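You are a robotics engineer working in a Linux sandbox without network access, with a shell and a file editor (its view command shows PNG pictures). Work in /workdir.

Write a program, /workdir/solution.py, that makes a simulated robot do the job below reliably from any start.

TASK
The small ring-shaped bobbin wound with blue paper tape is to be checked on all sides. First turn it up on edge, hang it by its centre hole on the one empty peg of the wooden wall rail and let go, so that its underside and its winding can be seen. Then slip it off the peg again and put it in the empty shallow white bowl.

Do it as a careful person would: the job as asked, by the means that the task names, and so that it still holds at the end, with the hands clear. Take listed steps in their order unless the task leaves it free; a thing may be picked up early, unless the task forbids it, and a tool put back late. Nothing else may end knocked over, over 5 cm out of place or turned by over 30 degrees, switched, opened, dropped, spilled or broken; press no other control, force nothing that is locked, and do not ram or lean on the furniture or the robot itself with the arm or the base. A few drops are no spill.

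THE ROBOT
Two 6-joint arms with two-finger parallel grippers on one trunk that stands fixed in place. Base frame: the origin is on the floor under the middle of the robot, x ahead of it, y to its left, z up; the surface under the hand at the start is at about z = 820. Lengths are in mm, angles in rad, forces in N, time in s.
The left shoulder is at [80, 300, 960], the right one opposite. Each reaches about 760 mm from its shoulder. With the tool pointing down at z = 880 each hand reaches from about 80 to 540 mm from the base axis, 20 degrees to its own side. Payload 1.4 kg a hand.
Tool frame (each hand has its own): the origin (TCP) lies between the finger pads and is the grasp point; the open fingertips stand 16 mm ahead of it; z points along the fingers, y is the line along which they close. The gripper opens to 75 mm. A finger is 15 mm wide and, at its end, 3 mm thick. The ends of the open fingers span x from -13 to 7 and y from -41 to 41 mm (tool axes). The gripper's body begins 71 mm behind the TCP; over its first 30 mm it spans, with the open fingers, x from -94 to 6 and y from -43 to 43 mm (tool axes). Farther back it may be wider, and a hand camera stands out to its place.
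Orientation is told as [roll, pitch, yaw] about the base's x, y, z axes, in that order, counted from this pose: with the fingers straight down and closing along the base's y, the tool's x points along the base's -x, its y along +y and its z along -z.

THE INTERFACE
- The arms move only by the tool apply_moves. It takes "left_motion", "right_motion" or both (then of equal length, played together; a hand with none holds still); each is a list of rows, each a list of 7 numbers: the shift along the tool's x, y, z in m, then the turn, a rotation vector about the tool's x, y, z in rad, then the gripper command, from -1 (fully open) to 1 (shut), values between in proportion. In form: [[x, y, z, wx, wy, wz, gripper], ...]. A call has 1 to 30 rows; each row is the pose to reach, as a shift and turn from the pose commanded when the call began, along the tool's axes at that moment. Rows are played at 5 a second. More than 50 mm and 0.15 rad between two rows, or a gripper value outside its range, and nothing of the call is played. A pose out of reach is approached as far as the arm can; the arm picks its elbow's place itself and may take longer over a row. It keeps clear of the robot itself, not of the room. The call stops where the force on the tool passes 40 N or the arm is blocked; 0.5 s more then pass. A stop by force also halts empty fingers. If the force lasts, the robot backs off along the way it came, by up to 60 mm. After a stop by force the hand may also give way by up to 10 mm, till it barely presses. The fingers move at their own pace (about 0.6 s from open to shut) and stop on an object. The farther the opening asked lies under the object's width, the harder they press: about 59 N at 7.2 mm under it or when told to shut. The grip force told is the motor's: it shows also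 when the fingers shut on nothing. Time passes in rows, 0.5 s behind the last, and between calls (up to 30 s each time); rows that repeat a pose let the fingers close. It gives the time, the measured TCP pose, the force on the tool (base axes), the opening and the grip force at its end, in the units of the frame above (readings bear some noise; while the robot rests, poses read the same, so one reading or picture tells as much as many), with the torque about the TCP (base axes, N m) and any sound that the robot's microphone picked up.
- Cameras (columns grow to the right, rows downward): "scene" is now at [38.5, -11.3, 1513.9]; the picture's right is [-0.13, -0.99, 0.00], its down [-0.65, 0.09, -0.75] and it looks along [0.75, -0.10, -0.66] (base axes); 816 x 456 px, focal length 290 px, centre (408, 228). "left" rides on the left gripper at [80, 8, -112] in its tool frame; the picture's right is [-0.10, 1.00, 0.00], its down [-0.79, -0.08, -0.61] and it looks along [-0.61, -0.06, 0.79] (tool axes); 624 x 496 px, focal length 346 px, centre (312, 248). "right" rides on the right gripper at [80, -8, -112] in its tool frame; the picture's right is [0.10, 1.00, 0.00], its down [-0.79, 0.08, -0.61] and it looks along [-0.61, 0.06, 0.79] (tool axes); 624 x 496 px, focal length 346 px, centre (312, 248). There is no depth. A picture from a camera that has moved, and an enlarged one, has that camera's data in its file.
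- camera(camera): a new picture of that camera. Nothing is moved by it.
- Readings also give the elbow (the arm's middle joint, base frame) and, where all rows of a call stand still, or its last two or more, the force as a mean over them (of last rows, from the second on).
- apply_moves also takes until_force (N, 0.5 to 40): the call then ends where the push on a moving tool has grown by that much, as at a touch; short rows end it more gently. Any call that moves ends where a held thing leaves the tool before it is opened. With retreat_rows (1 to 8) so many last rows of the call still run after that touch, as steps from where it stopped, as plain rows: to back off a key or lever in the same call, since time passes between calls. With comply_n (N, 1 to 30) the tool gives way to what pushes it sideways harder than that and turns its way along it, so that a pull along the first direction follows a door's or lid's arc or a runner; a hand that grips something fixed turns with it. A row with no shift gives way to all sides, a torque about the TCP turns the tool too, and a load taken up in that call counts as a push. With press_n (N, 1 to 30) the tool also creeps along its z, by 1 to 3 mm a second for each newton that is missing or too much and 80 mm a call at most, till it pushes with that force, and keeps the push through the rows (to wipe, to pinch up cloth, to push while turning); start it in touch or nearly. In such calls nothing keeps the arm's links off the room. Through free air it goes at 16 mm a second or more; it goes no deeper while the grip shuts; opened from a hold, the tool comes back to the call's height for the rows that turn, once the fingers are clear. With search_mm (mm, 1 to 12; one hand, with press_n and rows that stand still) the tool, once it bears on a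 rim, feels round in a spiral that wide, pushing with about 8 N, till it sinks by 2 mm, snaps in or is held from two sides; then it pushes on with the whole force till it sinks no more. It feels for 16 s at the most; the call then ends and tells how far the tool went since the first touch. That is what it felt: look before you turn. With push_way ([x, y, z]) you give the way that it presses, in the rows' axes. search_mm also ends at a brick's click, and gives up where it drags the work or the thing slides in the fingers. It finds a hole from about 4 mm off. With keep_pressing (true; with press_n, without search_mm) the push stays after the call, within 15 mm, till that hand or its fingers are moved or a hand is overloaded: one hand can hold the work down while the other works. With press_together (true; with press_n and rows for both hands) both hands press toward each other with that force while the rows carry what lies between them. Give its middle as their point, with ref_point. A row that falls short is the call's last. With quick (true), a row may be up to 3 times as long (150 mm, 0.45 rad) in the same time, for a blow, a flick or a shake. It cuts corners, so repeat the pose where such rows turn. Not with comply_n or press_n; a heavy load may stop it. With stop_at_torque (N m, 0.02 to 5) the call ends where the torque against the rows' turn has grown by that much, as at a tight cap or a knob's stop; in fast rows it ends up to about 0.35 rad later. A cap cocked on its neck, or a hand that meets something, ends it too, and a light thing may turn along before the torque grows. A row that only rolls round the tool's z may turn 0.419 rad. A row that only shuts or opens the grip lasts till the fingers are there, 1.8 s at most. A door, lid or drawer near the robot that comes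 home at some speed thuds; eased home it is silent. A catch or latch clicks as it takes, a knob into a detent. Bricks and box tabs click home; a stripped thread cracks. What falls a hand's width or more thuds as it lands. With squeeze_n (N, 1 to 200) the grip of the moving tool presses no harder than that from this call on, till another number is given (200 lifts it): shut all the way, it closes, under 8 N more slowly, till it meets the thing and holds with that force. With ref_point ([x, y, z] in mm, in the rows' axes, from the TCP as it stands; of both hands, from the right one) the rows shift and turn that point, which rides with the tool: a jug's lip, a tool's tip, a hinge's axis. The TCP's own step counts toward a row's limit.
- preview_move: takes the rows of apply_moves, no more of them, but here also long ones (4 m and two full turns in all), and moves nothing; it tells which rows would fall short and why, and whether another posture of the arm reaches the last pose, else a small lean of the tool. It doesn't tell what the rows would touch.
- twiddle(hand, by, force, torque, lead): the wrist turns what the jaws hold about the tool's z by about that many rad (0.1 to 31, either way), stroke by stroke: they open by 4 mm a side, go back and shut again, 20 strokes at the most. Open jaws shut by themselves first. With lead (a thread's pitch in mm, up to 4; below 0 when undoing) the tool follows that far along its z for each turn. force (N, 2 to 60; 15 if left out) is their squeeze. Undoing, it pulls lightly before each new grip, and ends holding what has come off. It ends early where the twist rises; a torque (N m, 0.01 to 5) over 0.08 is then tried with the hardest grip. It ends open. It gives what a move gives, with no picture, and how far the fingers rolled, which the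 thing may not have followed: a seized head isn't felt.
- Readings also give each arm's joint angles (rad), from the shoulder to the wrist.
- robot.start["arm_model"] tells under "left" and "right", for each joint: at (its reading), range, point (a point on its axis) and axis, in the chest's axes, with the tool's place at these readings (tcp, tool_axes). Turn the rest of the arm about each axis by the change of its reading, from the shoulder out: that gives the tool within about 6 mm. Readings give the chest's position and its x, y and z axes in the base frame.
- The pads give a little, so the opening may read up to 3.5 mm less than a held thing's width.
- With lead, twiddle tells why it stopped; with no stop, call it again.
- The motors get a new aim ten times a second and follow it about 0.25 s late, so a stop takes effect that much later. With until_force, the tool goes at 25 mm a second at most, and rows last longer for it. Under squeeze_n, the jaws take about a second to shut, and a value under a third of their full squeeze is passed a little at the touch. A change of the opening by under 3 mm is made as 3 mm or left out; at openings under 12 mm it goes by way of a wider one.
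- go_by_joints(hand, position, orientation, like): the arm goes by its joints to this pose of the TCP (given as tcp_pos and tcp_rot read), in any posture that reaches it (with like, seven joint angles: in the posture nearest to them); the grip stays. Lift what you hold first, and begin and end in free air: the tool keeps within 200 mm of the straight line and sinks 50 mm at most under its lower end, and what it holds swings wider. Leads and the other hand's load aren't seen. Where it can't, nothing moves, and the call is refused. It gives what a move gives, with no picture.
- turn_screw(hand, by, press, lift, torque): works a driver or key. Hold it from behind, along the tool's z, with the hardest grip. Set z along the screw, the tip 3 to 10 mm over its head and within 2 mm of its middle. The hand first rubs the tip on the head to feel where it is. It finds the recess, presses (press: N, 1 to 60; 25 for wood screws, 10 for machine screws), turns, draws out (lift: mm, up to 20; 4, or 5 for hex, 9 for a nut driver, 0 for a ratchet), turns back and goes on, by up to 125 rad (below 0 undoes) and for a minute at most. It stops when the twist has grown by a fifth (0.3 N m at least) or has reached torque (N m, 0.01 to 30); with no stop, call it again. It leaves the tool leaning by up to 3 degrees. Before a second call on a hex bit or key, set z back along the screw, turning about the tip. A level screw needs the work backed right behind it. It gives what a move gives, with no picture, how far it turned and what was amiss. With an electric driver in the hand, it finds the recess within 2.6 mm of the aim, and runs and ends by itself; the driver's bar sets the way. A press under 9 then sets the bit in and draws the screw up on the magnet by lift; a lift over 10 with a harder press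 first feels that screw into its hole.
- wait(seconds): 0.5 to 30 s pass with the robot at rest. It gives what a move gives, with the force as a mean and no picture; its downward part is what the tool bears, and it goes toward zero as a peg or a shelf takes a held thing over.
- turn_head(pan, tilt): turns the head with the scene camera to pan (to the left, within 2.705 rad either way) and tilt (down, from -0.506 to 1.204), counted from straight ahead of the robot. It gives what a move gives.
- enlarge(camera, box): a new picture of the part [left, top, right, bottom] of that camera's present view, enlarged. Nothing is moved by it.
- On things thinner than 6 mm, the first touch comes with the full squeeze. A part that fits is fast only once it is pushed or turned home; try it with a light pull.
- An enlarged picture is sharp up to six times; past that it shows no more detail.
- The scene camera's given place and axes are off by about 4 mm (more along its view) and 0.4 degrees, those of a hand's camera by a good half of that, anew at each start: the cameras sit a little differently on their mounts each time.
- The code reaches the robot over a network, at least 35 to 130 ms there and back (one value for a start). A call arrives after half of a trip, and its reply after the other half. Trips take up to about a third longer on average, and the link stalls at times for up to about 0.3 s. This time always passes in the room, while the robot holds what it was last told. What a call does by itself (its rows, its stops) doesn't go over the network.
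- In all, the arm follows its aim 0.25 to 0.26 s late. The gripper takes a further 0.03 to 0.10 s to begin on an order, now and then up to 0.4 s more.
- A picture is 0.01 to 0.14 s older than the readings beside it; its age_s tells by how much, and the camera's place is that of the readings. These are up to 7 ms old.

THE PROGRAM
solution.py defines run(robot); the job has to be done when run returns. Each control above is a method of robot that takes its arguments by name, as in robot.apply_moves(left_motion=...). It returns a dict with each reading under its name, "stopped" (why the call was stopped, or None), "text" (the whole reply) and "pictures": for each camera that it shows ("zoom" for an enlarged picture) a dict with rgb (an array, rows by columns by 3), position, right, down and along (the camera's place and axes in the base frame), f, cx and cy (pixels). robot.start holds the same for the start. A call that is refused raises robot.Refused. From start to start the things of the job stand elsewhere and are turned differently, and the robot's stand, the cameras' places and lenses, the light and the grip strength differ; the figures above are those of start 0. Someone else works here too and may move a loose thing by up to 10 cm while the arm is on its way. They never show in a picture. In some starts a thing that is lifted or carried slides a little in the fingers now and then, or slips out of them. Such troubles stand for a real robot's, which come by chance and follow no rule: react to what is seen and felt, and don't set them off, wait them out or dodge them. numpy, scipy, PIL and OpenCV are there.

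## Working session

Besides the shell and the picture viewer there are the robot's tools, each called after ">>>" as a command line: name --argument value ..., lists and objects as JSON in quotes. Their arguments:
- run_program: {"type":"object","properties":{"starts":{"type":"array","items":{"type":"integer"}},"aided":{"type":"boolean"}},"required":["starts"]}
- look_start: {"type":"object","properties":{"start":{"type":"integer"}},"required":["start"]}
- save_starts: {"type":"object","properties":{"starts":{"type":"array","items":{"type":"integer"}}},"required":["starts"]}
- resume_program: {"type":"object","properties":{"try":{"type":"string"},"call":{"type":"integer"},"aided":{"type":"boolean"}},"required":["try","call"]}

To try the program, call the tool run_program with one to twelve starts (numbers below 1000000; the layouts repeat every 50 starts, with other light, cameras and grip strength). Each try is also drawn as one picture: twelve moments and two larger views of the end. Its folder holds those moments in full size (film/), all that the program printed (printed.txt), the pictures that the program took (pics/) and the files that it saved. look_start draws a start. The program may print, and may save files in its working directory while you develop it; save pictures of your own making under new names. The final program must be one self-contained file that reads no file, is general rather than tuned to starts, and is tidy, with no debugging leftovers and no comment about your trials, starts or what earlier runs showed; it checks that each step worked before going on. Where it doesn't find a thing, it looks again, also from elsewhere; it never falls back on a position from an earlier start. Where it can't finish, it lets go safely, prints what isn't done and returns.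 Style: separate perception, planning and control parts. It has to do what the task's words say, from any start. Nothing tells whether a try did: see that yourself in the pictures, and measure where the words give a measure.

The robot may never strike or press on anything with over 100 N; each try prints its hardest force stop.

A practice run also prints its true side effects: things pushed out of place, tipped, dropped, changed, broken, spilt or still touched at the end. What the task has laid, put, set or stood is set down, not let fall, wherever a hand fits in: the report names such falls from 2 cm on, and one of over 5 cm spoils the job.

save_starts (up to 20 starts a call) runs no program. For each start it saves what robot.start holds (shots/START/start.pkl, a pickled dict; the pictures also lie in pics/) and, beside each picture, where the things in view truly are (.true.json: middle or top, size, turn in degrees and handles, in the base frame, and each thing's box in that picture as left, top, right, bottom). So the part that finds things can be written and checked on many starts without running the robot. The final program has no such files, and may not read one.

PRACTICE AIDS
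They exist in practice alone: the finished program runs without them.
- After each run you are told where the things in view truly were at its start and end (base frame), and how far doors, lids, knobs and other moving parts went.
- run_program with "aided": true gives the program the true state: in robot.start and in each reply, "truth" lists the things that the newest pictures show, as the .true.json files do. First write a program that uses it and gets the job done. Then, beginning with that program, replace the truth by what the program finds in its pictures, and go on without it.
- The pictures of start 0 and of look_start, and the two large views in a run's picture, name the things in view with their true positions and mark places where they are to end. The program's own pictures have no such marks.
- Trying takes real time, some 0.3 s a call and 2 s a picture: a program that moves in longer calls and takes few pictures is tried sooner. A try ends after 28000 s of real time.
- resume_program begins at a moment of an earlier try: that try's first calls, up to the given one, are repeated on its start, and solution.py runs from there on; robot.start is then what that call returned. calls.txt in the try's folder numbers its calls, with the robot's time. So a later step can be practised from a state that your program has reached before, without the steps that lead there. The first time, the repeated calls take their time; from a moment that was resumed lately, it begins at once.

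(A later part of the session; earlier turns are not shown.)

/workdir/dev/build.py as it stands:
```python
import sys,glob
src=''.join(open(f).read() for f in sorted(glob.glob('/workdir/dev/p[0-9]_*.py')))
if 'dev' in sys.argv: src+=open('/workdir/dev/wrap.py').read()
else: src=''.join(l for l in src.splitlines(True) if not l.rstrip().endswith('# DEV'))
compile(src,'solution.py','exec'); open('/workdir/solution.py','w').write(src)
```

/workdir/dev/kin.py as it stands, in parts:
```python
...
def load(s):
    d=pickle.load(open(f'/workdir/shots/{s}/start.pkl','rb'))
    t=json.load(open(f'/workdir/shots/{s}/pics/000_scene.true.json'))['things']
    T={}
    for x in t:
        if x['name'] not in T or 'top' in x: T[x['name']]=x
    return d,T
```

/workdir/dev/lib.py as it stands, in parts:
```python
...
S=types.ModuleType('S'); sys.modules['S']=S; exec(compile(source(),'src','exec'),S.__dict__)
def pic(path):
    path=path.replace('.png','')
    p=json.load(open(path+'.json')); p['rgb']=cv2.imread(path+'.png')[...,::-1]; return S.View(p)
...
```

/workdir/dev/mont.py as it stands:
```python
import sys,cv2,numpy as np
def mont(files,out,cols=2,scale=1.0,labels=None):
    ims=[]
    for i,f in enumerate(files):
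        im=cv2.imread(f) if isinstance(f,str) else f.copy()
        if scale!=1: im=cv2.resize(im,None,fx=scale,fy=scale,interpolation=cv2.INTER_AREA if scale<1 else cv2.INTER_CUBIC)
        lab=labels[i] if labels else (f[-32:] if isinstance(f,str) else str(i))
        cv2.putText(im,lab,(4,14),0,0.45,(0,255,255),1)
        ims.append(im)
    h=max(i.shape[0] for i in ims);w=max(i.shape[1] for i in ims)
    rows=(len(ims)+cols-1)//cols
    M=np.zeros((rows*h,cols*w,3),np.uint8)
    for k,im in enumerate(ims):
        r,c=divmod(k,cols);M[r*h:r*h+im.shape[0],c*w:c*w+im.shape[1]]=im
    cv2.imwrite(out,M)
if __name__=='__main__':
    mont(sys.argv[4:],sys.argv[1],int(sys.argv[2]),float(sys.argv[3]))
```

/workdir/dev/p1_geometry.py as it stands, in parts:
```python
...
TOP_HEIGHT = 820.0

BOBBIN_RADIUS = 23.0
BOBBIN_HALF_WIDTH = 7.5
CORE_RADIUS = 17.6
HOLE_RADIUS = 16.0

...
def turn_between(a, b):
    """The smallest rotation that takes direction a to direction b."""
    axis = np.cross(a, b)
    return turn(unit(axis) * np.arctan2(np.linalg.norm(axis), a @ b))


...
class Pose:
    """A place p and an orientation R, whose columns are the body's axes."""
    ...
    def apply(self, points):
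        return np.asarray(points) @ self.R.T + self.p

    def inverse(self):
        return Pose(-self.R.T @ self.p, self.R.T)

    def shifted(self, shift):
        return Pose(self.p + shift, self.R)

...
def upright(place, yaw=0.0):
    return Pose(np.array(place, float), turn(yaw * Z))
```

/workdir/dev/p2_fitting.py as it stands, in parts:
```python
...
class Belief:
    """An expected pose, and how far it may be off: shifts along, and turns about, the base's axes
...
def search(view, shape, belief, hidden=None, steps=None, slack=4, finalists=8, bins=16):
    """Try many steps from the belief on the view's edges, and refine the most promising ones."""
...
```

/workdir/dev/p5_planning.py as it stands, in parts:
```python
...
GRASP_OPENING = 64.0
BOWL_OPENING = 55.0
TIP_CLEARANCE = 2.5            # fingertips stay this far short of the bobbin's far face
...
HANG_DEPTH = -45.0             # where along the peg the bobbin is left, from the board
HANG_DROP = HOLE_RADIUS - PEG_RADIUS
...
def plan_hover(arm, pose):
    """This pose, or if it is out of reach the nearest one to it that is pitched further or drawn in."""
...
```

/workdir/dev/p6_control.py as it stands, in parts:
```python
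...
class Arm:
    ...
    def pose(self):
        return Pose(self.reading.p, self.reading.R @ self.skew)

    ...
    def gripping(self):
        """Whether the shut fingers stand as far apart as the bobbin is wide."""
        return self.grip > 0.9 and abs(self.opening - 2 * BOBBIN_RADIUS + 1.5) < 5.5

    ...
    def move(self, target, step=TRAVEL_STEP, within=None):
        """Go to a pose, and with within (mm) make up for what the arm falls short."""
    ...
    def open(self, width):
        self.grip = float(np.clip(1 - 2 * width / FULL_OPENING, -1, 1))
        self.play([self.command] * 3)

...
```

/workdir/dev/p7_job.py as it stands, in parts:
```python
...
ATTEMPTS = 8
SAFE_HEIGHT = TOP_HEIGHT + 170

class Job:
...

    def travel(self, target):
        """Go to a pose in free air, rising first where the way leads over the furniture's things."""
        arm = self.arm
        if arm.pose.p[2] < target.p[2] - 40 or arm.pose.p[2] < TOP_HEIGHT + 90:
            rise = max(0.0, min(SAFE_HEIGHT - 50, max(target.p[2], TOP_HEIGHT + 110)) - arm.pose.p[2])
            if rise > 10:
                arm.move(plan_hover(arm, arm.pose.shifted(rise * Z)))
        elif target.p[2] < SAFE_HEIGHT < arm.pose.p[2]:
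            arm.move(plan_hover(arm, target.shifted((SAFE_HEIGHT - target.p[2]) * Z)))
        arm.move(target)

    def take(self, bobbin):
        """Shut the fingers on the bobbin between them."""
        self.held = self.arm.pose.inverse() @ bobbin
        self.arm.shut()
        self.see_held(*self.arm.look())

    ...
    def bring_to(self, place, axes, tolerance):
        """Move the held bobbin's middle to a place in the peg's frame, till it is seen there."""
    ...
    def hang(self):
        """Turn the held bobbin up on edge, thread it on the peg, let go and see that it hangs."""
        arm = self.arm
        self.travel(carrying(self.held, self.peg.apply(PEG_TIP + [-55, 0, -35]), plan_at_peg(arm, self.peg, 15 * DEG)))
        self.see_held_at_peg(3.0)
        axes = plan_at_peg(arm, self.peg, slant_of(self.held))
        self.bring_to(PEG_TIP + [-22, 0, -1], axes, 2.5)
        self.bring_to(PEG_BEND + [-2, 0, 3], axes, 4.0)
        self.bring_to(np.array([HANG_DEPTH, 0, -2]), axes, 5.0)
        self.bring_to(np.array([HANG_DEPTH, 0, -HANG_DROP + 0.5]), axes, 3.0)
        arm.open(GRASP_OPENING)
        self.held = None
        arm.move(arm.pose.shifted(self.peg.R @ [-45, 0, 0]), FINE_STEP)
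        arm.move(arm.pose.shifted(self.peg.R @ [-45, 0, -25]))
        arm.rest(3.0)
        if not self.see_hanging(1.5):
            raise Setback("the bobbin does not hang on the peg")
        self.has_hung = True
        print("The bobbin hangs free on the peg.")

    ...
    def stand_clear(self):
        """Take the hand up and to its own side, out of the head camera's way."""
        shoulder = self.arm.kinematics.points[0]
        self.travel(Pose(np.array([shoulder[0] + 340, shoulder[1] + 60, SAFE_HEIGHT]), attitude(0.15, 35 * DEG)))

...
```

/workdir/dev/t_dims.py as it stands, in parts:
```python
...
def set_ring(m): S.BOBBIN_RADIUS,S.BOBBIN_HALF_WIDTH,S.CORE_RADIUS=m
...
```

View /workdir/view/a.png

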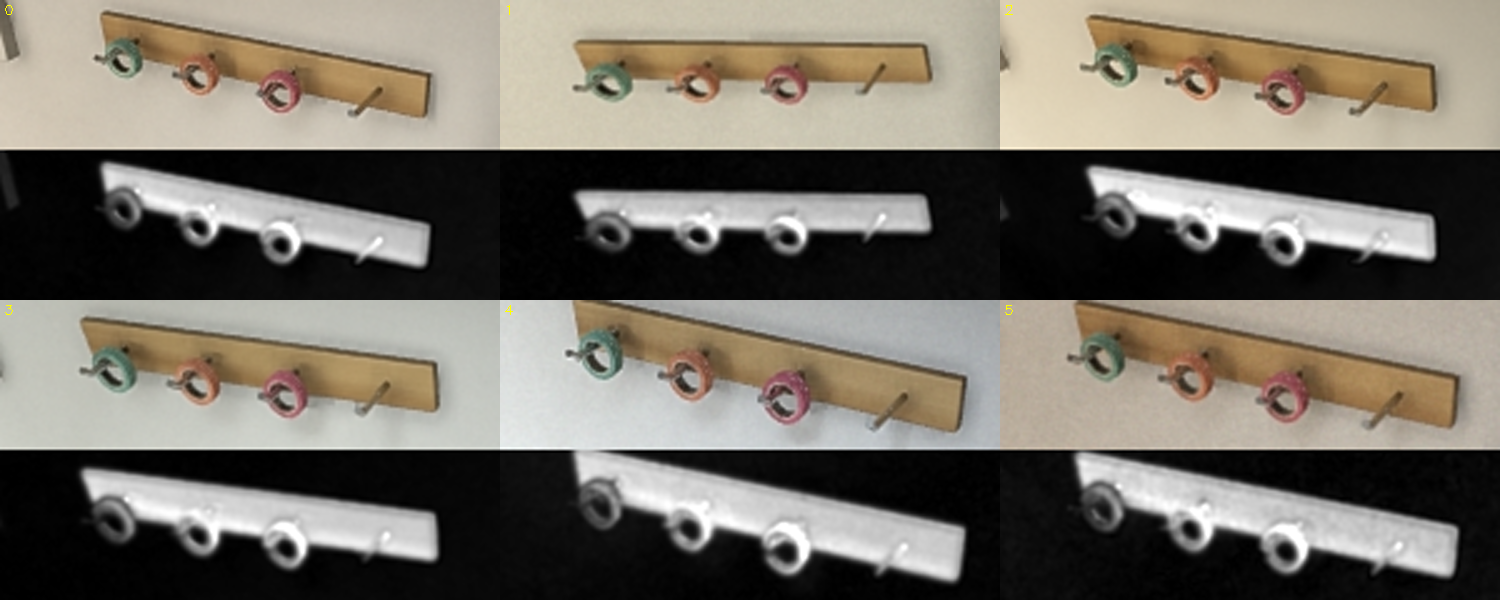

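View /workdir/runs/006_start3/film.png

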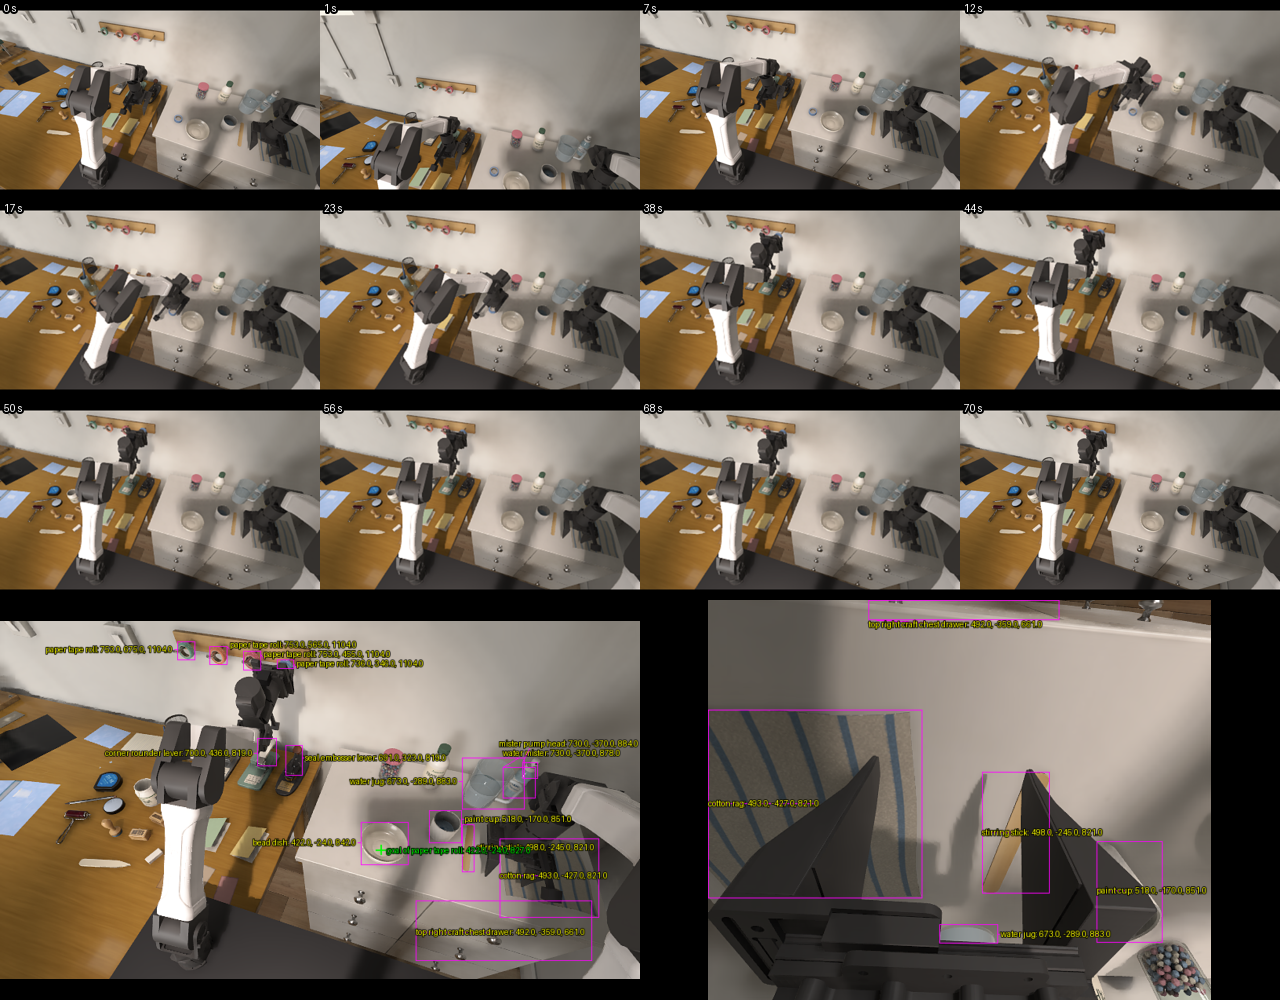

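```bash
cd /workdir/dev; P=../runs/006_start3/pics; python3 mont.py ../view/a.png 2 1.0 $P/029_left.png $P/037_left.png $P/046_left.png $P/055_left.png; cat $P/055_left.json; ls $P | grep -c true; tail -3 ../runs/006_start3/log.jsonl | cut -c1-1500
```

```text
{"position": [657.2, 357.5, 980.6], "right": [-0.0848, 0.9813, 0.1732], "down": [-0.8346, -0.1649, 0.5257], "along": [0.5444, -0.1001, 0.8328], "f": 346.5, "cx": 312.0, "cy": 248.0, "age_s": 0.096}0
{"n": 53, "name": "apply_moves", "args": {"left_motion": [[-0.001017668861615789, -7.666151107400765e-05, 0.00011428109826181299, 0.00018745093064620328, -0.004987576449638081, 0.0008228542877856337, 1.0], [0.0006787531311504153, -0.0003730715369196673, -0.00023644693742915025, 0.0012016922458251461, 0.0013331660631445584, 0.0011602594908234748, 1.0], [0.0006787531311504153, -0.0003730715369196673, -0.00023644693742915025, 0.0012016922458251461, 0.0013331660631445584, 0.0011602594908234748, 1.0]]}, "r": {"clock": 68.3, "left_tcp_pos": [735.5, 345.4, 1092.8], "left_tcp_rot": [2.902, -1.222, -2.861], "left_ft_force": [2.1, 0.2, 3.0], "left_moment": [-0.04, 0.05, -0.01], "left_grip_width": 42.2, "left_grasp_force": 12.0, "left_joint angles": [-0.073, 0.764, 0.0, 1.438, -0.97, 1.525, -0.07], "left_elbow": [262.1, 315.1, 1151.0], "left joints allow a turn about the tool's z of": [1.92, -2.094]}, "stopped": null, "truth": [{"name": "paper tape roll", "centre": [736.0, 346.0, 1104.0], "size": [46.0, 44.0, 15.0], "yaw": 93.0, "tilt": 88, "foot_top_z": [1072.0, 1135.0]}, {"name": "paper tape roll", "centre": [753.0, 455.0, 1104.0], "size": [46.0, 44.0, 15.0], "yaw": -90.0, "tilt": 90, "foot_top_z": [1082.0, 1126.0]}, {"name": "paper tape roll", "centre": [753.0, 565.0, 1104.0], "size": [46.0, 44.0, 15.0], "yaw": -90.0, "tilt":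 90, "foot_top_z": [1082.0, 1126.0]}, {"name": "paper tape roll", "centre": [753.0, 675.0, 1104.0], "size": [46.0, 44.0, 15.0], "yaw": -90.0, "tilt": 90, "foot_t
{"n": 54, "name": "apply_moves", "args": {"left_motion": [[-0.0015021559115908757, -8.7439712752996e-05, 0.00023932121016923702, 0.0010149320931420655, -0.006565174481519793, 0.0007774268900365233, 1.0], [0.00012165663882660738, -0.001526663640979052, -5.248271701248086e-05, 0.009579877553318256, -0.000258838407187616, 0.0009726516380620506, 1.0], [0.00012165663882660738, -0.001526663640979052, -5.248271701248086e-05, 0.009579877553318256, -0.000258838407187616, 0.0009726516380620506, 1.0]]}, "r": {"clock": 69.5, "left_tcp_pos": [735.5, 344.6, 1092.7], "left_tcp_rot": [2.892, -1.222, -2.853], "left_ft_force": [1.0, 0.4, 3.1], "left_moment": [-0.04, 0.09, -0.03], "left_grip_width": 42.2, "left_grasp_force": 11.9, "left_joint angles": [-0.073, 0.764, 0.0, 1.438, -0.97, 1.524, -0.073], "left_elbow": [262.1, 315.1, 1151.0], "left joints allow a turn about the tool's z of": [1.92, -2.094]}, "stopped": null, "truth": [{"name": "paper tape roll", "centre": [736.0, 346.0, 1104.0], "size": [46.0, 44.0, 15.0], "yaw": 93.0, "tilt": 88, "foot_top_z": [1072.0, 1135.0]}, {"name": "paper tape roll", "centre": [753.0, 455.0, 1104.0], "size": [46.0, 44.0, 15.0], "yaw": -90.0, "tilt": 90, "foot_top_z": [1082.0, 1126.0]}, {"name": "paper tape roll", "centre": [753.0, 565.0, 1104.0], "size": [46.0, 44.0, 15.0], "yaw": -90.0, "tilt": 90, "foot_top_z": [1082.0, 1126.0]}, {"name": "paper tape roll", "centre": [753.0, 675.0, 1104.0], "size": [46.0, 44.0, 15.0], "yaw": -90.0, "tilt": 90, "foot_top_z"
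{"n": 55, "name": "camera", "args": {"camera": "left"}, "r": {}, "stopped": null, "truth": [{"name": "paper tape roll", "centre": [736.0, 346.0, 1104.0], "size": [46.0, 44.0, 15.0], "yaw": 93.0, "tilt": 88, "foot_top_z": [1072.0, 1135.0]}, {"name": "paper tape roll", "centre": [753.0, 455.0, 1104.0], "size": [46.0, 44.0, 15.0], "yaw": -90.0, "tilt": 90, "foot_top_z": [1082.0, 1126.0]}, {"name": "paper tape roll", "centre": [753.0, 565.0, 1104.0], "size": [46.0, 44.0, 15.0], "yaw": -90.0, "tilt": 90, "foot_top_z": [1082.0, 1126.0]}, {"name": "paper tape roll", "centre": [753.0, 675.0, 1104.0], "size": [46.0, 44.0, 15.0], "yaw": -90.0, "tilt": 90, "foot_top_z": [1082.0, 1126.0]}]}
```

View /workdir/view/a.png

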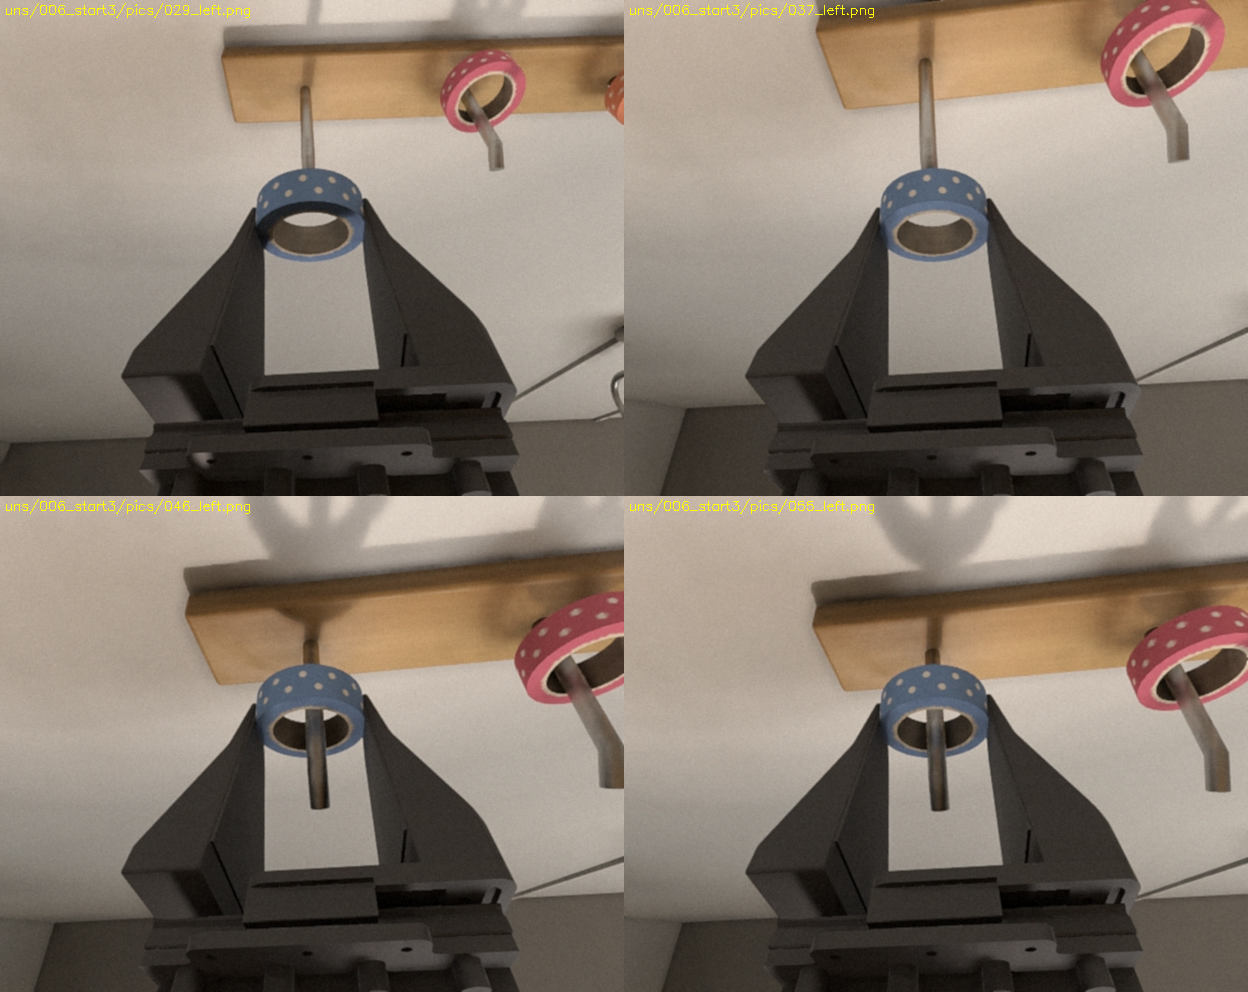

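```bash
cd /workdir/dev; cat > t_scale.py <<'EOF'
from t_dims import *
import sys
P='../runs/006_start3/pics/'
truth={'032':(685,347,1108),'037':(679,346,1119),'042':(712,344,1113),'046':(738,344,1111),'051':(737,345,1104),'065':(736,346,1104)}
rail0=S.upright([785,510,1115])
for R,hw,core in ((23,7.5,17.6),(22.5,7.5,17.2),(22.2,7.5,17.0),(22,7.5,16.8)):
    set_ring([R,hw,core]); out=[]
    for n,t in truth.items():
        v=pic(P+n+'_left')
        d=json.load(open(P+n+'_left.json'))
        blue=cv2.dilate((v.coolness>0.2).astype(np.uint8),np.ones((9,9))).astype(bool)
        blue[200:]|=v.rgb[200:].mean(axis=2)<70
        fr=S.search(v,S.rail_shape,S.Belief(rail0,8,.06,v.camera.p),blue)
        guess=fr.pose@rail0.inverse()@S.Pose(np.array(t,float),S.turn_between(S.Z,S.X))
        fb=S.search(v,S.bobbin_shape,S.Belief(guess,5,.1))
        out.append(np.r_[fr.pose.inverse().apply(fb.pose.p)-rail0.inverse().apply(t),fr.support,fb.support])
    print(R); print(np.array(out))
# shape ratios from the held pictures alone
v=[pic(P+n+'_left') for n in ('017','020','025','029','037')]
EOF
python3 t_scale.py
```

```text
23
[[ 1.45 -0.05  3.97  0.89  0.89]
 [ 2.31  0.23  3.14  0.86  0.89]
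 [ 2.7  -0.26  3.4   0.88  0.89]
 [ 3.59 -0.76  3.89  0.85  0.84]
 [ 3.45  0.22  4.11  0.83  0.85]
 [ 3.44 -0.53  3.82  0.82  0.85]]
22.5
[[ 0.23  0.13  1.84  0.89  0.9 ]
 [ 0.9   0.39  1.06  0.86  0.9 ]
 [ 1.32 -0.1   1.38  0.88  0.9 ]
 [ 2.27 -0.62  1.92  0.85  0.84]
 [ 2.13  0.37  2.2   0.83  0.86]
 [ 2.21 -0.43  2.02  0.82  0.85]]
22.2
[[-0.51  0.24  0.58  0.89  0.91]
 [ 0.08  0.48 -0.13  0.86  0.91]
 [ 0.5  -0.    0.21  0.88  0.91]
 [ 1.45 -0.54  0.71  0.85  0.85]
 [ 1.3   0.47  1.03  0.83  0.86]
 [ 1.42 -0.34  0.88  0.82  0.86]]
22
[[-0.93  0.29 -0.18  0.89  0.9 ]
 [-0.39  0.52 -0.84  0.86  0.9 ]
 [ 0.06  0.03 -0.44  0.88  0.9 ]
 [ 0.98 -0.49 -0.01  0.85  0.84]
 [ 0.85  0.54  0.37  0.83  0.85]
 [ 0.99 -0.29  0.23  0.82  0.84]]
```

```bash
cd /workdir/dev; python3 - <<'EOF'
import re
def sub(f,a,b):
    s=open(f).read(); assert s.count(a)==1,(f,a,s.count(a)); open(f,'w').write(s.replace(a,b))
sub('p1_geometry.py','BOBBIN_RADIUS = 23.0','BOBBIN_RADIUS = 22.1')
sub('p1_geometry.py','CORE_RADIUS = 17.6','CORE_RADIUS = 16.9')
sub('p1_geometry.py','HOLE_RADIUS = 16.0','HOLE_RADIUS = 15.0')
sub('p6_control.py','abs(self.opening - 2 * BOBBIN_RADIUS + 1.5) < 5.5','abs(self.opening - 2 * BOBBIN_RADIUS) < 5.0')
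sub('p5_planning.py','BOWL_OPENING = 55.0','BOWL_OPENING = 53.0')
s=open('p7_job.py').read()
s=s.replace('SAFE_HEIGHT = TOP_HEIGHT + 170','CRUISE_HEIGHT = TOP_HEIGHT + 130')
a=s.index('    def travel('); b=s.index('    def take(')
s=s[:a]+'''    def travel(self, target):
        """Go to a pose in free air, high over the things on the furniture."""
        arm = self.arm
        if np.linalg.norm((target.p - arm.pose.p)[:2]) > 60:
            for end in (arm.pose, target):
                if end.p[2] < CRUISE_HEIGHT - 10:
                    arm.move(plan_hover(arm, end.shifted((CRUISE_HEIGHT - end.p[2]) * Z)))
        arm.move(target)

'''+s[b:]
s=s.replace('''        self.bring_to(np.array([HANG_DEPTH, 0, -HANG_DROP + 0.5]), axes, 3.0)
''','''        self.bring_to(np.array([HANG_DEPTH, 0, -HANG_DROP + 1]), axes, 6.0)
''')
s=s.replace("shoulder[1] + 60, SAFE_HEIGHT]","shoulder[1] + 60, CRUISE_HEIGHT + 40]")
open('p7_job.py','w').write(s)
EOF
cat > wrap.py <<'EOF'

import json as _json, time as _time
np.set_printoptions(precision=1,suppress=True,linewidth=200)
_run=run
class _Log:
    def __init__(s,r): s.r=r; s.start=r.start; s.Refused=r.Refused; s.n=0; s.f=open('log.jsonl','w')
    def __getattr__(s,name):
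        def call(**k):
            r=getattr(s.r,name)(**k); s.n+=1
            tr=[t for t in r.get('truth',[]) if ('tape roll' in t['name'] and not (t['centre'][2]==1104 and t.get('yaw')==-90 and t['centre'][1]>400)) or 'bead dish' in t['name']]
            s.f.write(_json.dumps(dict(n=s.n,name=name,args=k,r={a:b for a,b in r.items() if a.startswith('left') or a=='clock'},stopped=r['stopped'],truth=tr,text=r['text'][:200]),default=lambda o:o.tolist())+'\n'); s.f.flush()
            if r['stopped']: print('   STOP',s.n,r['stopped'])
            if name=='camera' and k['camera']=='left': print(f'[{s.n}]',*[('dish ' if 'dish' in t['name'] else '')+'%d,%d,%d/%d'%(*t['centre'],t.get('tilt',0)) for t in tr],end=' ')
            return r
        return call
def run(robot):
    import contextlib,traceback
    t=_time.time()
    with open('dev.txt','w') as f, contextlib.redirect_stdout(f):
        try: _run(_Log(robot))
        except Exception: traceback.print_exc(file=f)
    L=open('dev.txt').read().splitlines()
    for l in L:
        for key in ('Setback','Not done','Done','STOP','Error'):
            if key in l: print(l[l.index(key):][:150]); break
    print('real',round(_time.time()-t),'cpu',round(_time.process_time()))
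EOF
python3 build.py dev
```

```text
(no output)
```

>>> run_program --starts '[3]' --aided true

```text
start 3: the program ran to its end; ended at 14 s after 13 calls; force stops 0; side effects: none; picture: runs/007_start3/film.png
truly, at the start (base frame, mm): paper tape roll middle [469.0, 87.0, 827.0], turned 112.0 degrees; fourth tape peg top [750.0, 345.0, 1119.0], turned -90.0 degrees; bead dish top [422.0, -24.0, 827.0], turned -171.0 degrees; stirring stick middle [498.0, -245.0, 821.0], turned -6.0 degrees; yellow card leaf middle [365.0, 353.0, 764.0], turned to 158.0 degrees (shut 180.0, open 0.0); folded card middle [365.0, 350.0, 750.0], turned -95.0 degrees; cotton rag middle [493.0, -427.0, 821.0], its own corners [[386.0, -330.0, 821.0], [394.0, -528.0, 821.0], [593.0, -520.0, 821.0], [585.0, -323.0, 821.0]], 100% lying open; paint cup middle [518.0, -170.0, 851.0], turned -90.0 degrees; green card leaf middle [360.0, 478.0, 764.0], turned to 158.0 degrees (shut 180.0, open 0.0); folded card middle [360.0, 475.0, 750.0], turned -87.0 degrees; card tag middle [210.0, 350.0, 750.0], turned -81.0 degrees; top right craft chest drawer middle [492.0, -359.0, 661.0], slid to 0.0 (shut 0.0, open 343.0); card tag middle [220.0, 435.0, 750.0], turned -94.0 degrees; seal embosser ram middle [646.0, 325.0, 771.0], slid to 0.0 (shut 0.0, open 6.0); water jug middle [673.0, -289.0, 883.0], turned 70.0 degrees; bead dish middle [422.0, -24.0, 842.0], turned -171.0 degrees
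truly, at the end (base frame, mm): paper tape roll middle [469.0, 87.0, 827.0], turned 112.0 degrees; fourth tape peg top [750.0, 345.0, 1119.0], turned -90.0 degrees; bead dish top [422.0, -24.0, 827.0], turned -171.0 degrees; stirring stick middle [498.0, -245.0, 821.0], turned -6.0 degrees; bead dish middle [422.0, -24.0, 842.0], turned -171.0 degrees; cotton rag middle [493.0, -427.0, 821.0], its own corners [[386.0, -330.0, 821.0], [394.0, -528.0, 821.0], [593.0, -520.0, 821.0], [585.0, -323.0, 821.0]], 100% lying open; paint cup middle [518.0, -170.0, 851.0], turned -90.0 degrees; top right craft chest drawer middle [492.0, -359.0, 661.0], slid to 0.0 (shut 0.0, open 343.0); bead jar lid middle [690.0, 0.0, 909.0], turned -90.0 degrees; bead jar middle [690.0, 0.0, 866.0], turned -90.0 degrees; water jug middle [673.0, -289.0, 883.0], turned 70.0 degrees; top left craft chest drawer middle [492.0, -1.0, 661.0], slid to 0.0 (shut 0.0, open 343.0); lid middle [700.0, -130.0, 963.0], turned -82.0 degrees; yellow card leaf middle [365.0, 353.0, 764.0], turned to 158.0 degrees (shut 180.0, open 0.0); glue bottle middle [700.0, -130.0, 894.0], turned -82.0 degrees; folded card middle [365.0, 350.0, 750.0], turned -95.0 degrees
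truly, parts that move: yellow card leaf turns from 180 (shut) to 0 (open) degrees: 158 at the start, 158 to 158 on the way, 158 at the end; green card leaf turns from 180 (shut) to 0 (open) degrees: 158 at the start, 158 to 158 on the way, 158 at the end; top right craft chest drawer slides from 0 (shut) to 343 (open) mm: 0 at the start, 0 to 0 on the way, 0 at the end; seal embosser ram slides from 0 (shut) to 6 (open) mm: 0 at the start, 0 to 0 on the way, 0 at the end; seal embosser lever turns from 0 (shut) to 24 (open) degrees: -0 at the start, -0 to -0 on the way, -0 at the end; top left craft chest drawer slides from 0 (shut) to 343 (open) mm: 0 at the start, 0 to 0 on the way, 0 at the end
Error: 'centre'
real 16 cpu 3
```

```bash
cd /workdir/dev; sed -i "s/if ('tape roll' in t\['name'\] and not (t\['centre'\]\[2\]==1104 and t.get('yaw')==-90 and t\['centre'\]\[1\]>400)) or 'bead dish' in t\['name'\]\]/if 'centre' in t and (('tape roll' in t['name'] and not (t['centre'][2]==1104 and t.get('yaw')==-90 and t['centre'][1]>400)) or 'bead dish' in t['name'])]/" wrap.py; grep -n "tr=" wrap.py; python3 build.py dev
```

```text
10:            tr=[t for t in r.get('truth',[]) if 'centre' in t and (('tape roll' in t['name'] and not (t['centre'][2]==1104 and t.get('yaw')==-90 and t['centre'][1]>400)) or 'bead dish' in t['name'])]
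```

>>> run_program --starts '[3]' --aided true

```text
start 3: the program ran to its end; ended at 120 s after 84 calls; force stops 0; side effects: none; picture: runs/008_start3/film.png
truly, at the start (base frame, mm): paper tape roll middle [469.0, 87.0, 827.0], turned 112.0 degrees; fourth tape peg top [750.0, 345.0, 1119.0], turned -90.0 degrees; bead dish top [422.0, -24.0, 827.0], turned -171.0 degrees; stirring stick middle [498.0, -245.0, 821.0], turned -6.0 degrees; yellow card leaf middle [365.0, 353.0, 764.0], turned to 158.0 degrees (shut 180.0, open 0.0); folded card middle [365.0, 350.0, 750.0], turned -95.0 degrees; cotton rag middle [493.0, -427.0, 821.0], its own corners [[386.0, -330.0, 821.0], [394.0, -528.0, 821.0], [593.0, -520.0, 821.0], [585.0, -323.0, 821.0]], 100% lying open; paint cup middle [518.0, -170.0, 851.0], turned -90.0 degrees; green card leaf middle [360.0, 478.0, 764.0], turned to 158.0 degrees (shut 180.0, open 0.0); folded card middle [360.0, 475.0, 750.0], turned -87.0 degrees; card tag middle [210.0, 350.0, 750.0], turned -81.0 degrees; top right craft chest drawer middle [492.0, -359.0, 661.0], slid to 0.0 (shut 0.0, open 343.0); card tag middle [220.0, 435.0, 750.0], turned -94.0 degrees; seal embosser ram middle [646.0, 325.0, 771.0], slid to 0.0 (shut 0.0, open 6.0); water jug middle [673.0, -289.0, 883.0], turned 70.0 degrees; bead dish middle [422.0, -24.0, 842.0], turned -171.0 degrees
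truly, at the end (base frame, mm): paper tape roll middle [421.0, -24.0, 834.0], turned 103.0 degrees; fourth tape peg top [750.0, 345.0, 1119.0], turned -90.0 degrees; bead dish top [422.0, -24.0, 827.0], turned -171.0 degrees; stirring stick middle [498.0, -245.0, 821.0], turned -6.0 degrees; cotton rag middle [493.0, -427.0, 821.0], its own corners [[386.0, -330.0, 821.0], [394.0, -528.0, 821.0], [593.0, -520.0, 821.0], [585.0, -323.0, 821.0]], 100% lying open; paint cup middle [518.0, -170.0, 851.0], turned -90.0 degrees; yellow card leaf middle [365.0, 353.0, 764.0], turned to 158.0 degrees (shut 180.0, open 0.0); folded card middle [365.0, 350.0, 750.0], turned -95.0 degrees; top right craft chest drawer middle [492.0, -359.0, 661.0], slid to 0.0 (shut 0.0, open 343.0); green card leaf middle [360.0, 478.0, 764.0], turned to 158.0 degrees (shut 180.0, open 0.0); folded card middle [360.0, 475.0, 750.0], turned -87.0 degrees; water jug middle [673.0, -289.0, 883.0], turned 70.0 degrees; bead dish middle [422.0, -24.0, 842.0], turned -171.0 degrees; card tag middle [210.0, 350.0, 750.0], turned -81.0 degrees; card tag middle [220.0, 435.0, 750.0], turned -94.0 degrees; ink pad lid middle [435.0, 585.0, 762.0], turned -78.0 degrees
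truly, parts that move: yellow card leaf turns from 180 (shut) to 0 (open) degrees: 158 at the start, 158 to 158 on the way, 158 at the end; green card leaf turns from 180 (shut) to 0 (open) degrees: 158 at the start, 158 to 158 on the way, 158 at the end; top right craft chest drawer slides from 0 (shut) to 343 (open) mm: 0 at the start, 0 to 0 on the way, 0 at the end; seal embosser ram slides from 0 (shut) to 6 (open) mm: 0 at the start, 0 to 0 on the way, 0 at the end; seal embosser lever turns from 0 (shut) to 24 (open) degrees: -0 at the start, -0 to -0 on the way, -0 at the end; top left craft chest drawer slides from 0 (shut) to 343 (open) mm: 0 at the start, 0 to 0 on the way, 0 at the end; mister button slides from 0 (shut) to 7 (open) mm: -0 at the start, -0 to -0 on the way, -0 at the end; corner rounder lever turns from 0 (shut) to 24 (open) degrees: -0 at the start, -0 to -0 on the way, -0 at the end
real 151 cpu 22
```

```bash
cd /workdir; cat runs/008_start3/dev.txt | cut -c1-200
```

```text
head peg [ 755.7  344.  1120.5]
head bobbin [460.6  83.6 849.1] [-0. -0.  1.]
[13] 469,87,827/0 dish 422,-24,842/0 [15] 469,87,827/0 dish 422,-24,842/0 lying [  9.   10.1 -18.6] 0.9658743893292617
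[18] 469,87,827/0 dish 422,-24,842/0 lying [ 1.5  1.1 -1.4] 0.9435153969561585
[20] 469,87,827/0 dish 422,-24,842/0 lying [ 0.5  0.1 -0.8] 0.9230550805577685
pick off [ 0.9  0.5 -1.9] 22.0
[22] 469,87,828/0 dish 422,-24,842/0 held [-0.6  0.1 16.1] 21.811296701026922 0.9645589945091158 43.7
[24] 469,87,854/0 dish 422,-24,842/0 held [-0.1  0.2 15.4] 21.866150338378407 0.9649363651719389 43.7
[27] 646,343,1090/80 dish 422,-24,842/0 held [-1.1  0.  16.9] 21.02829624978426 0.9288367843692177 43.7
rail [  8.5  -1.3 -11.5] [ 4.8 -4.3 -0.9] 0.8313646021511422 212
at peg [-146.    -2.8  -16.6]
[29] 687,347,1114/93 dish 422,-24,842/0 held [-0.8  0.2 16.4] 21.44367448759142 0.9463863714594887 43.7
rail [-4.4 -0.9  7.3] [-0.2  3.7  0.6] 0.8866160595298193 152
at peg [-99.2   2.2  -1.1]
[32] 681,348,1123/89 dish 422,-24,842/0 held [-0.9  0.1 16.6] 21.4326207966056 0.9412257287517389 43.7
rail [-0.1 -3.2  0.2] [-0.2  0.2 -0.3] 0.8620521237557358 153
at peg [-104.5    3.1    8.2]
[34] 682,345,1121/88 dish 422,-24,842/0 held [-0.9  0.1 16.6] 21.44967946838403 0.9402201892337555 43.7
rail [ 0.1 -0.1 -0.2] [ 0.  -0.1 -0. ] 0.8600975507685227 155
at peg [-103.9    0.3    5.9]
[37] 715,345,1117/88 dish 422,-24,842/0 held [-0.9  0.1 16.6] 21.5085817669371 0.9424633148157912 43.7
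rail [-0.3 -0.8  0.2] [0.  0.1 0.1] 0.8854177611794334 150
at peg [-70.9   0.1   2.2]
[39] 741,343,1112/88 dish 422,-24,842/0 held [-1.6 -0.  17.6] 21.33238911562976 0.8545234501314547 43.7
rail [-0.9  0.9  1. ] [ 0.1  0.9 -0. ] 0.8398279543321129 149
at peg [-43.3  -2.4  -2.7]
[41] 739,342,1105/87 dish 422,-24,842/0 held [-3.4 -0.2 18.7] 20.99172704405857 0.8725791464025439 42.5
rail [-1.   2.8  0.7] [0.1 0.1 0.1] 0.8216033886591095 150
at peg [-44.   -3.3  -9.3]
[46] 740,345,1104/90 dish 422,-24,842/0 rail [1.4 0.7 0.5] [-0.1 -0.8 -0. ] 0.8878657079212112 203
hanging [-47.1  -0.5 -12.8] [1.  0.  0.1] 0.9125894043654539
The bobbin hangs free on the peg.
[47] 740,345,1104/90 dish 422,-24,842/0 rail [ 0.2 -0.1 -0.2] [ 0.  -0.2 -0. ] 0.9038819563504159 204
hanging [-47.4  -0.5 -12.8] [1.  0.  0.1] 0.9108591712974897
[49] 740,345,1104/90 dish 422,-24,842/0 rail [-0.2 -3.7 -0.2] [-0.1  0.3 -0.1] 0.8936541337106253 168
hanging [-46.7  -0.3 -13. ] [1. 0. 0.] 0.878145924684295
[51] 740,345,1104/90 dish 422,-24,842/0 rail [-1.  -0.6  0.2] [0.  0.4 0.3] 0.818086415096939 159
hanging [-45.3  -0.3 -12.4] [1. 0. 0.] 0.8367738815362041
[53] 740,345,1104/90 dish 422,-24,842/0 held [-0.5 -0.1 15. ] 19.99214963602223 0.8493202098320484 44.0
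[54] 740,345,1104/90 dish 422,-24,842/0 held [-0.6 -0.1 15.2] 19.84516488180465 0.8513859494666248 44.0
rail [-0.   0.4  0.5] [ 0.2  0.5 -0.2] 0.7762312099791294 147
at peg [-43.2  -0.8 -10.2]
[58] 741,345,1113/89 dish 422,-24,842/0 held [-0.4 -0.1 14.9] 20.045253265490388 0.8417142634465644 44.0
rail [-0.9  1.9  0.6] [-0.1 -0.3  0.3] 0.8381530234916729 139
at peg [-43.   -0.7  -1.3]
[60] 713,343,1117/89 dish 422,-24,842/0 held [ 0.  -0.  14.2] 20.05082540200865 0.919132605881965 44.0
rail [ 1.1  1.1 -0.4] [ 0.1 -0.9 -0.2] 0.8894600301352724 150
at peg [-72.5  -2.4   2.5]
[62] 668,344,1124/90 dish 422,-24,842/0 held [ 0.   0.1 13.8] 20.636847779764203 0.9540452215752925 43.3
head bowl [435.3 -26.2 853.1]
[68] 431,-28,899/4 dish 422,-24,842/0 held [ 1. -0. 16.] 23.599234030760435 0.9583673976405905 41.8
bowl [-7.7  1.7 10. ] [ 0.6  1.7 -0. ] 0.6256953150924045 121
[70] 425,-26,878/3 dish 422,-24,842/0 held [ 1.  0. 16.] 23.616834698618927 0.9576002561251977 41.8
bowl [-1.   1.1 -1.2] [-2.5 -2.2  0. ] 0.709989802854296 115
bowl off [ 1.2 -2.6  2. ] 23.59923403076043
[74] 421,-24,835/1 dish 422,-24,842/0 held [ 1.   0.  15.7] 23.564790988347596 0.740513483071023 41.8
bowl [0.6 0.7 0.3] [1.4 0.  0. ] 0.7647347321430901 104
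bowl off [-0.4 -0.2 -0.9] 23.59923403076043
end [-20.7   2.    2.7] [-0. -0.  1.]
done True
```

View /workdir/runs/008_start3/film.png

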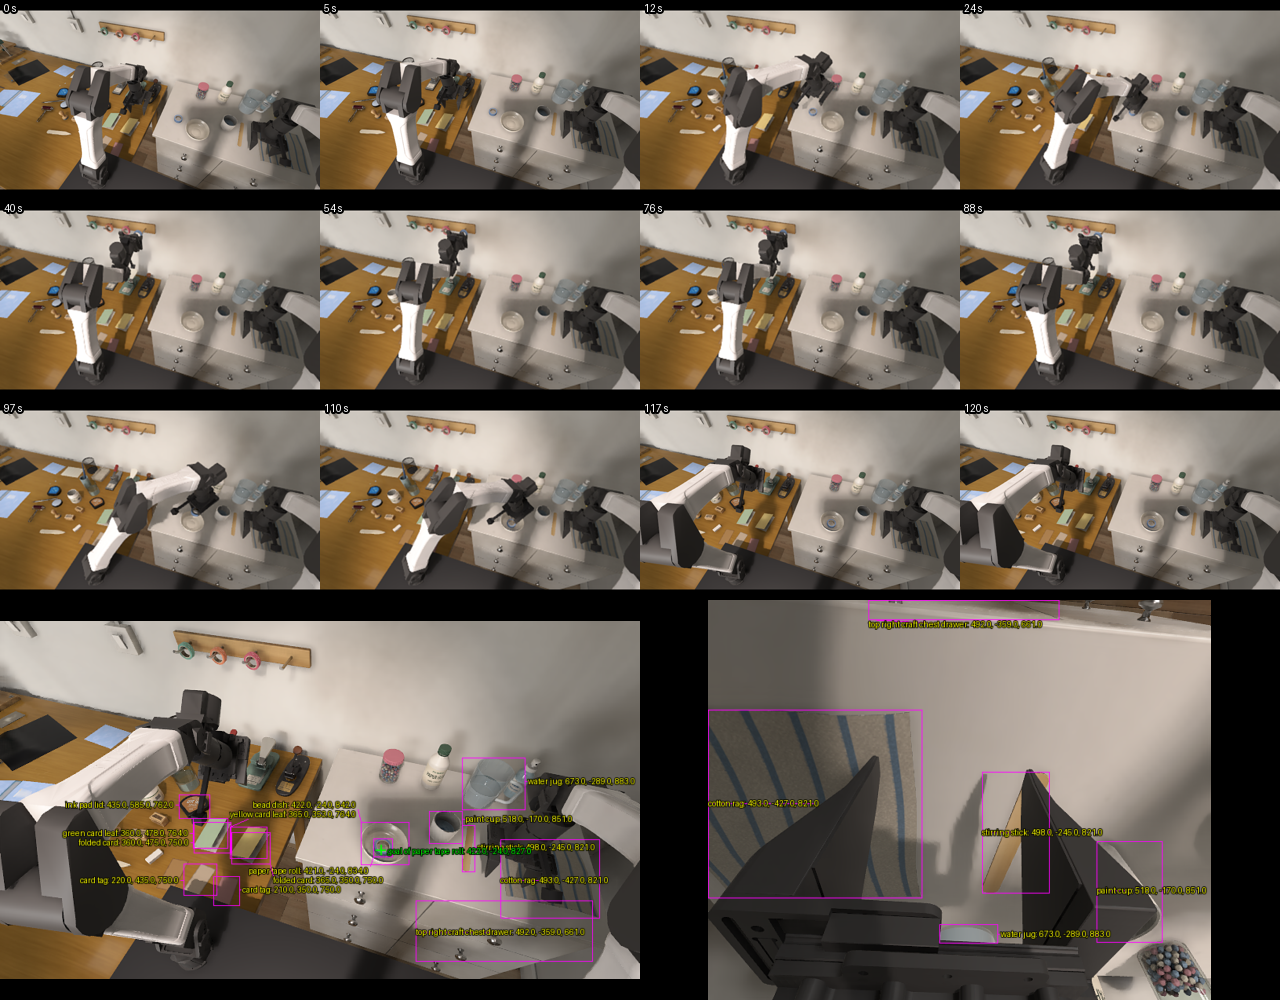

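```bash
cd /workdir/dev; P=../runs/008_start3/pics; ls $P | grep png | tr '\n' ' '
```

```text
000_left.png 000_right.png 000_scene.png 002_scene.png 003_zoom.png 005_scene.png 006_zoom.png 008_scene.png 009_zoom.png 014_left.png 016_left.png 020_left.png 022_left.png 025_left.png 027_left.png 031_left.png 033_left.png 037_left.png 039_left.png 043_left.png 045_left.png 048_left.png 054_left.png 055_left.png 058_left.png 060_left.png 063_left.png 064_left.png 069_left.png 071_left.png 074_left.png 076_scene.png 077_zoom.png 081_left.png 083_left.png 088_left.png 096_scene.png 097_zoom.png 099_scene.png 100_zoom.png 
```

```bash
cd /workdir/dev; P=../runs/008_start3/pics; python3 mont.py ../view/a.png 3 0.8 $P/054_left.png $P/060_left.png $P/077_zoom.png $P/081_left.png $P/083_left.png $P/088_left.png $P/097_zoom.png $P/100_zoom.png $P/009_zoom.png
```

```text
(no output)
```

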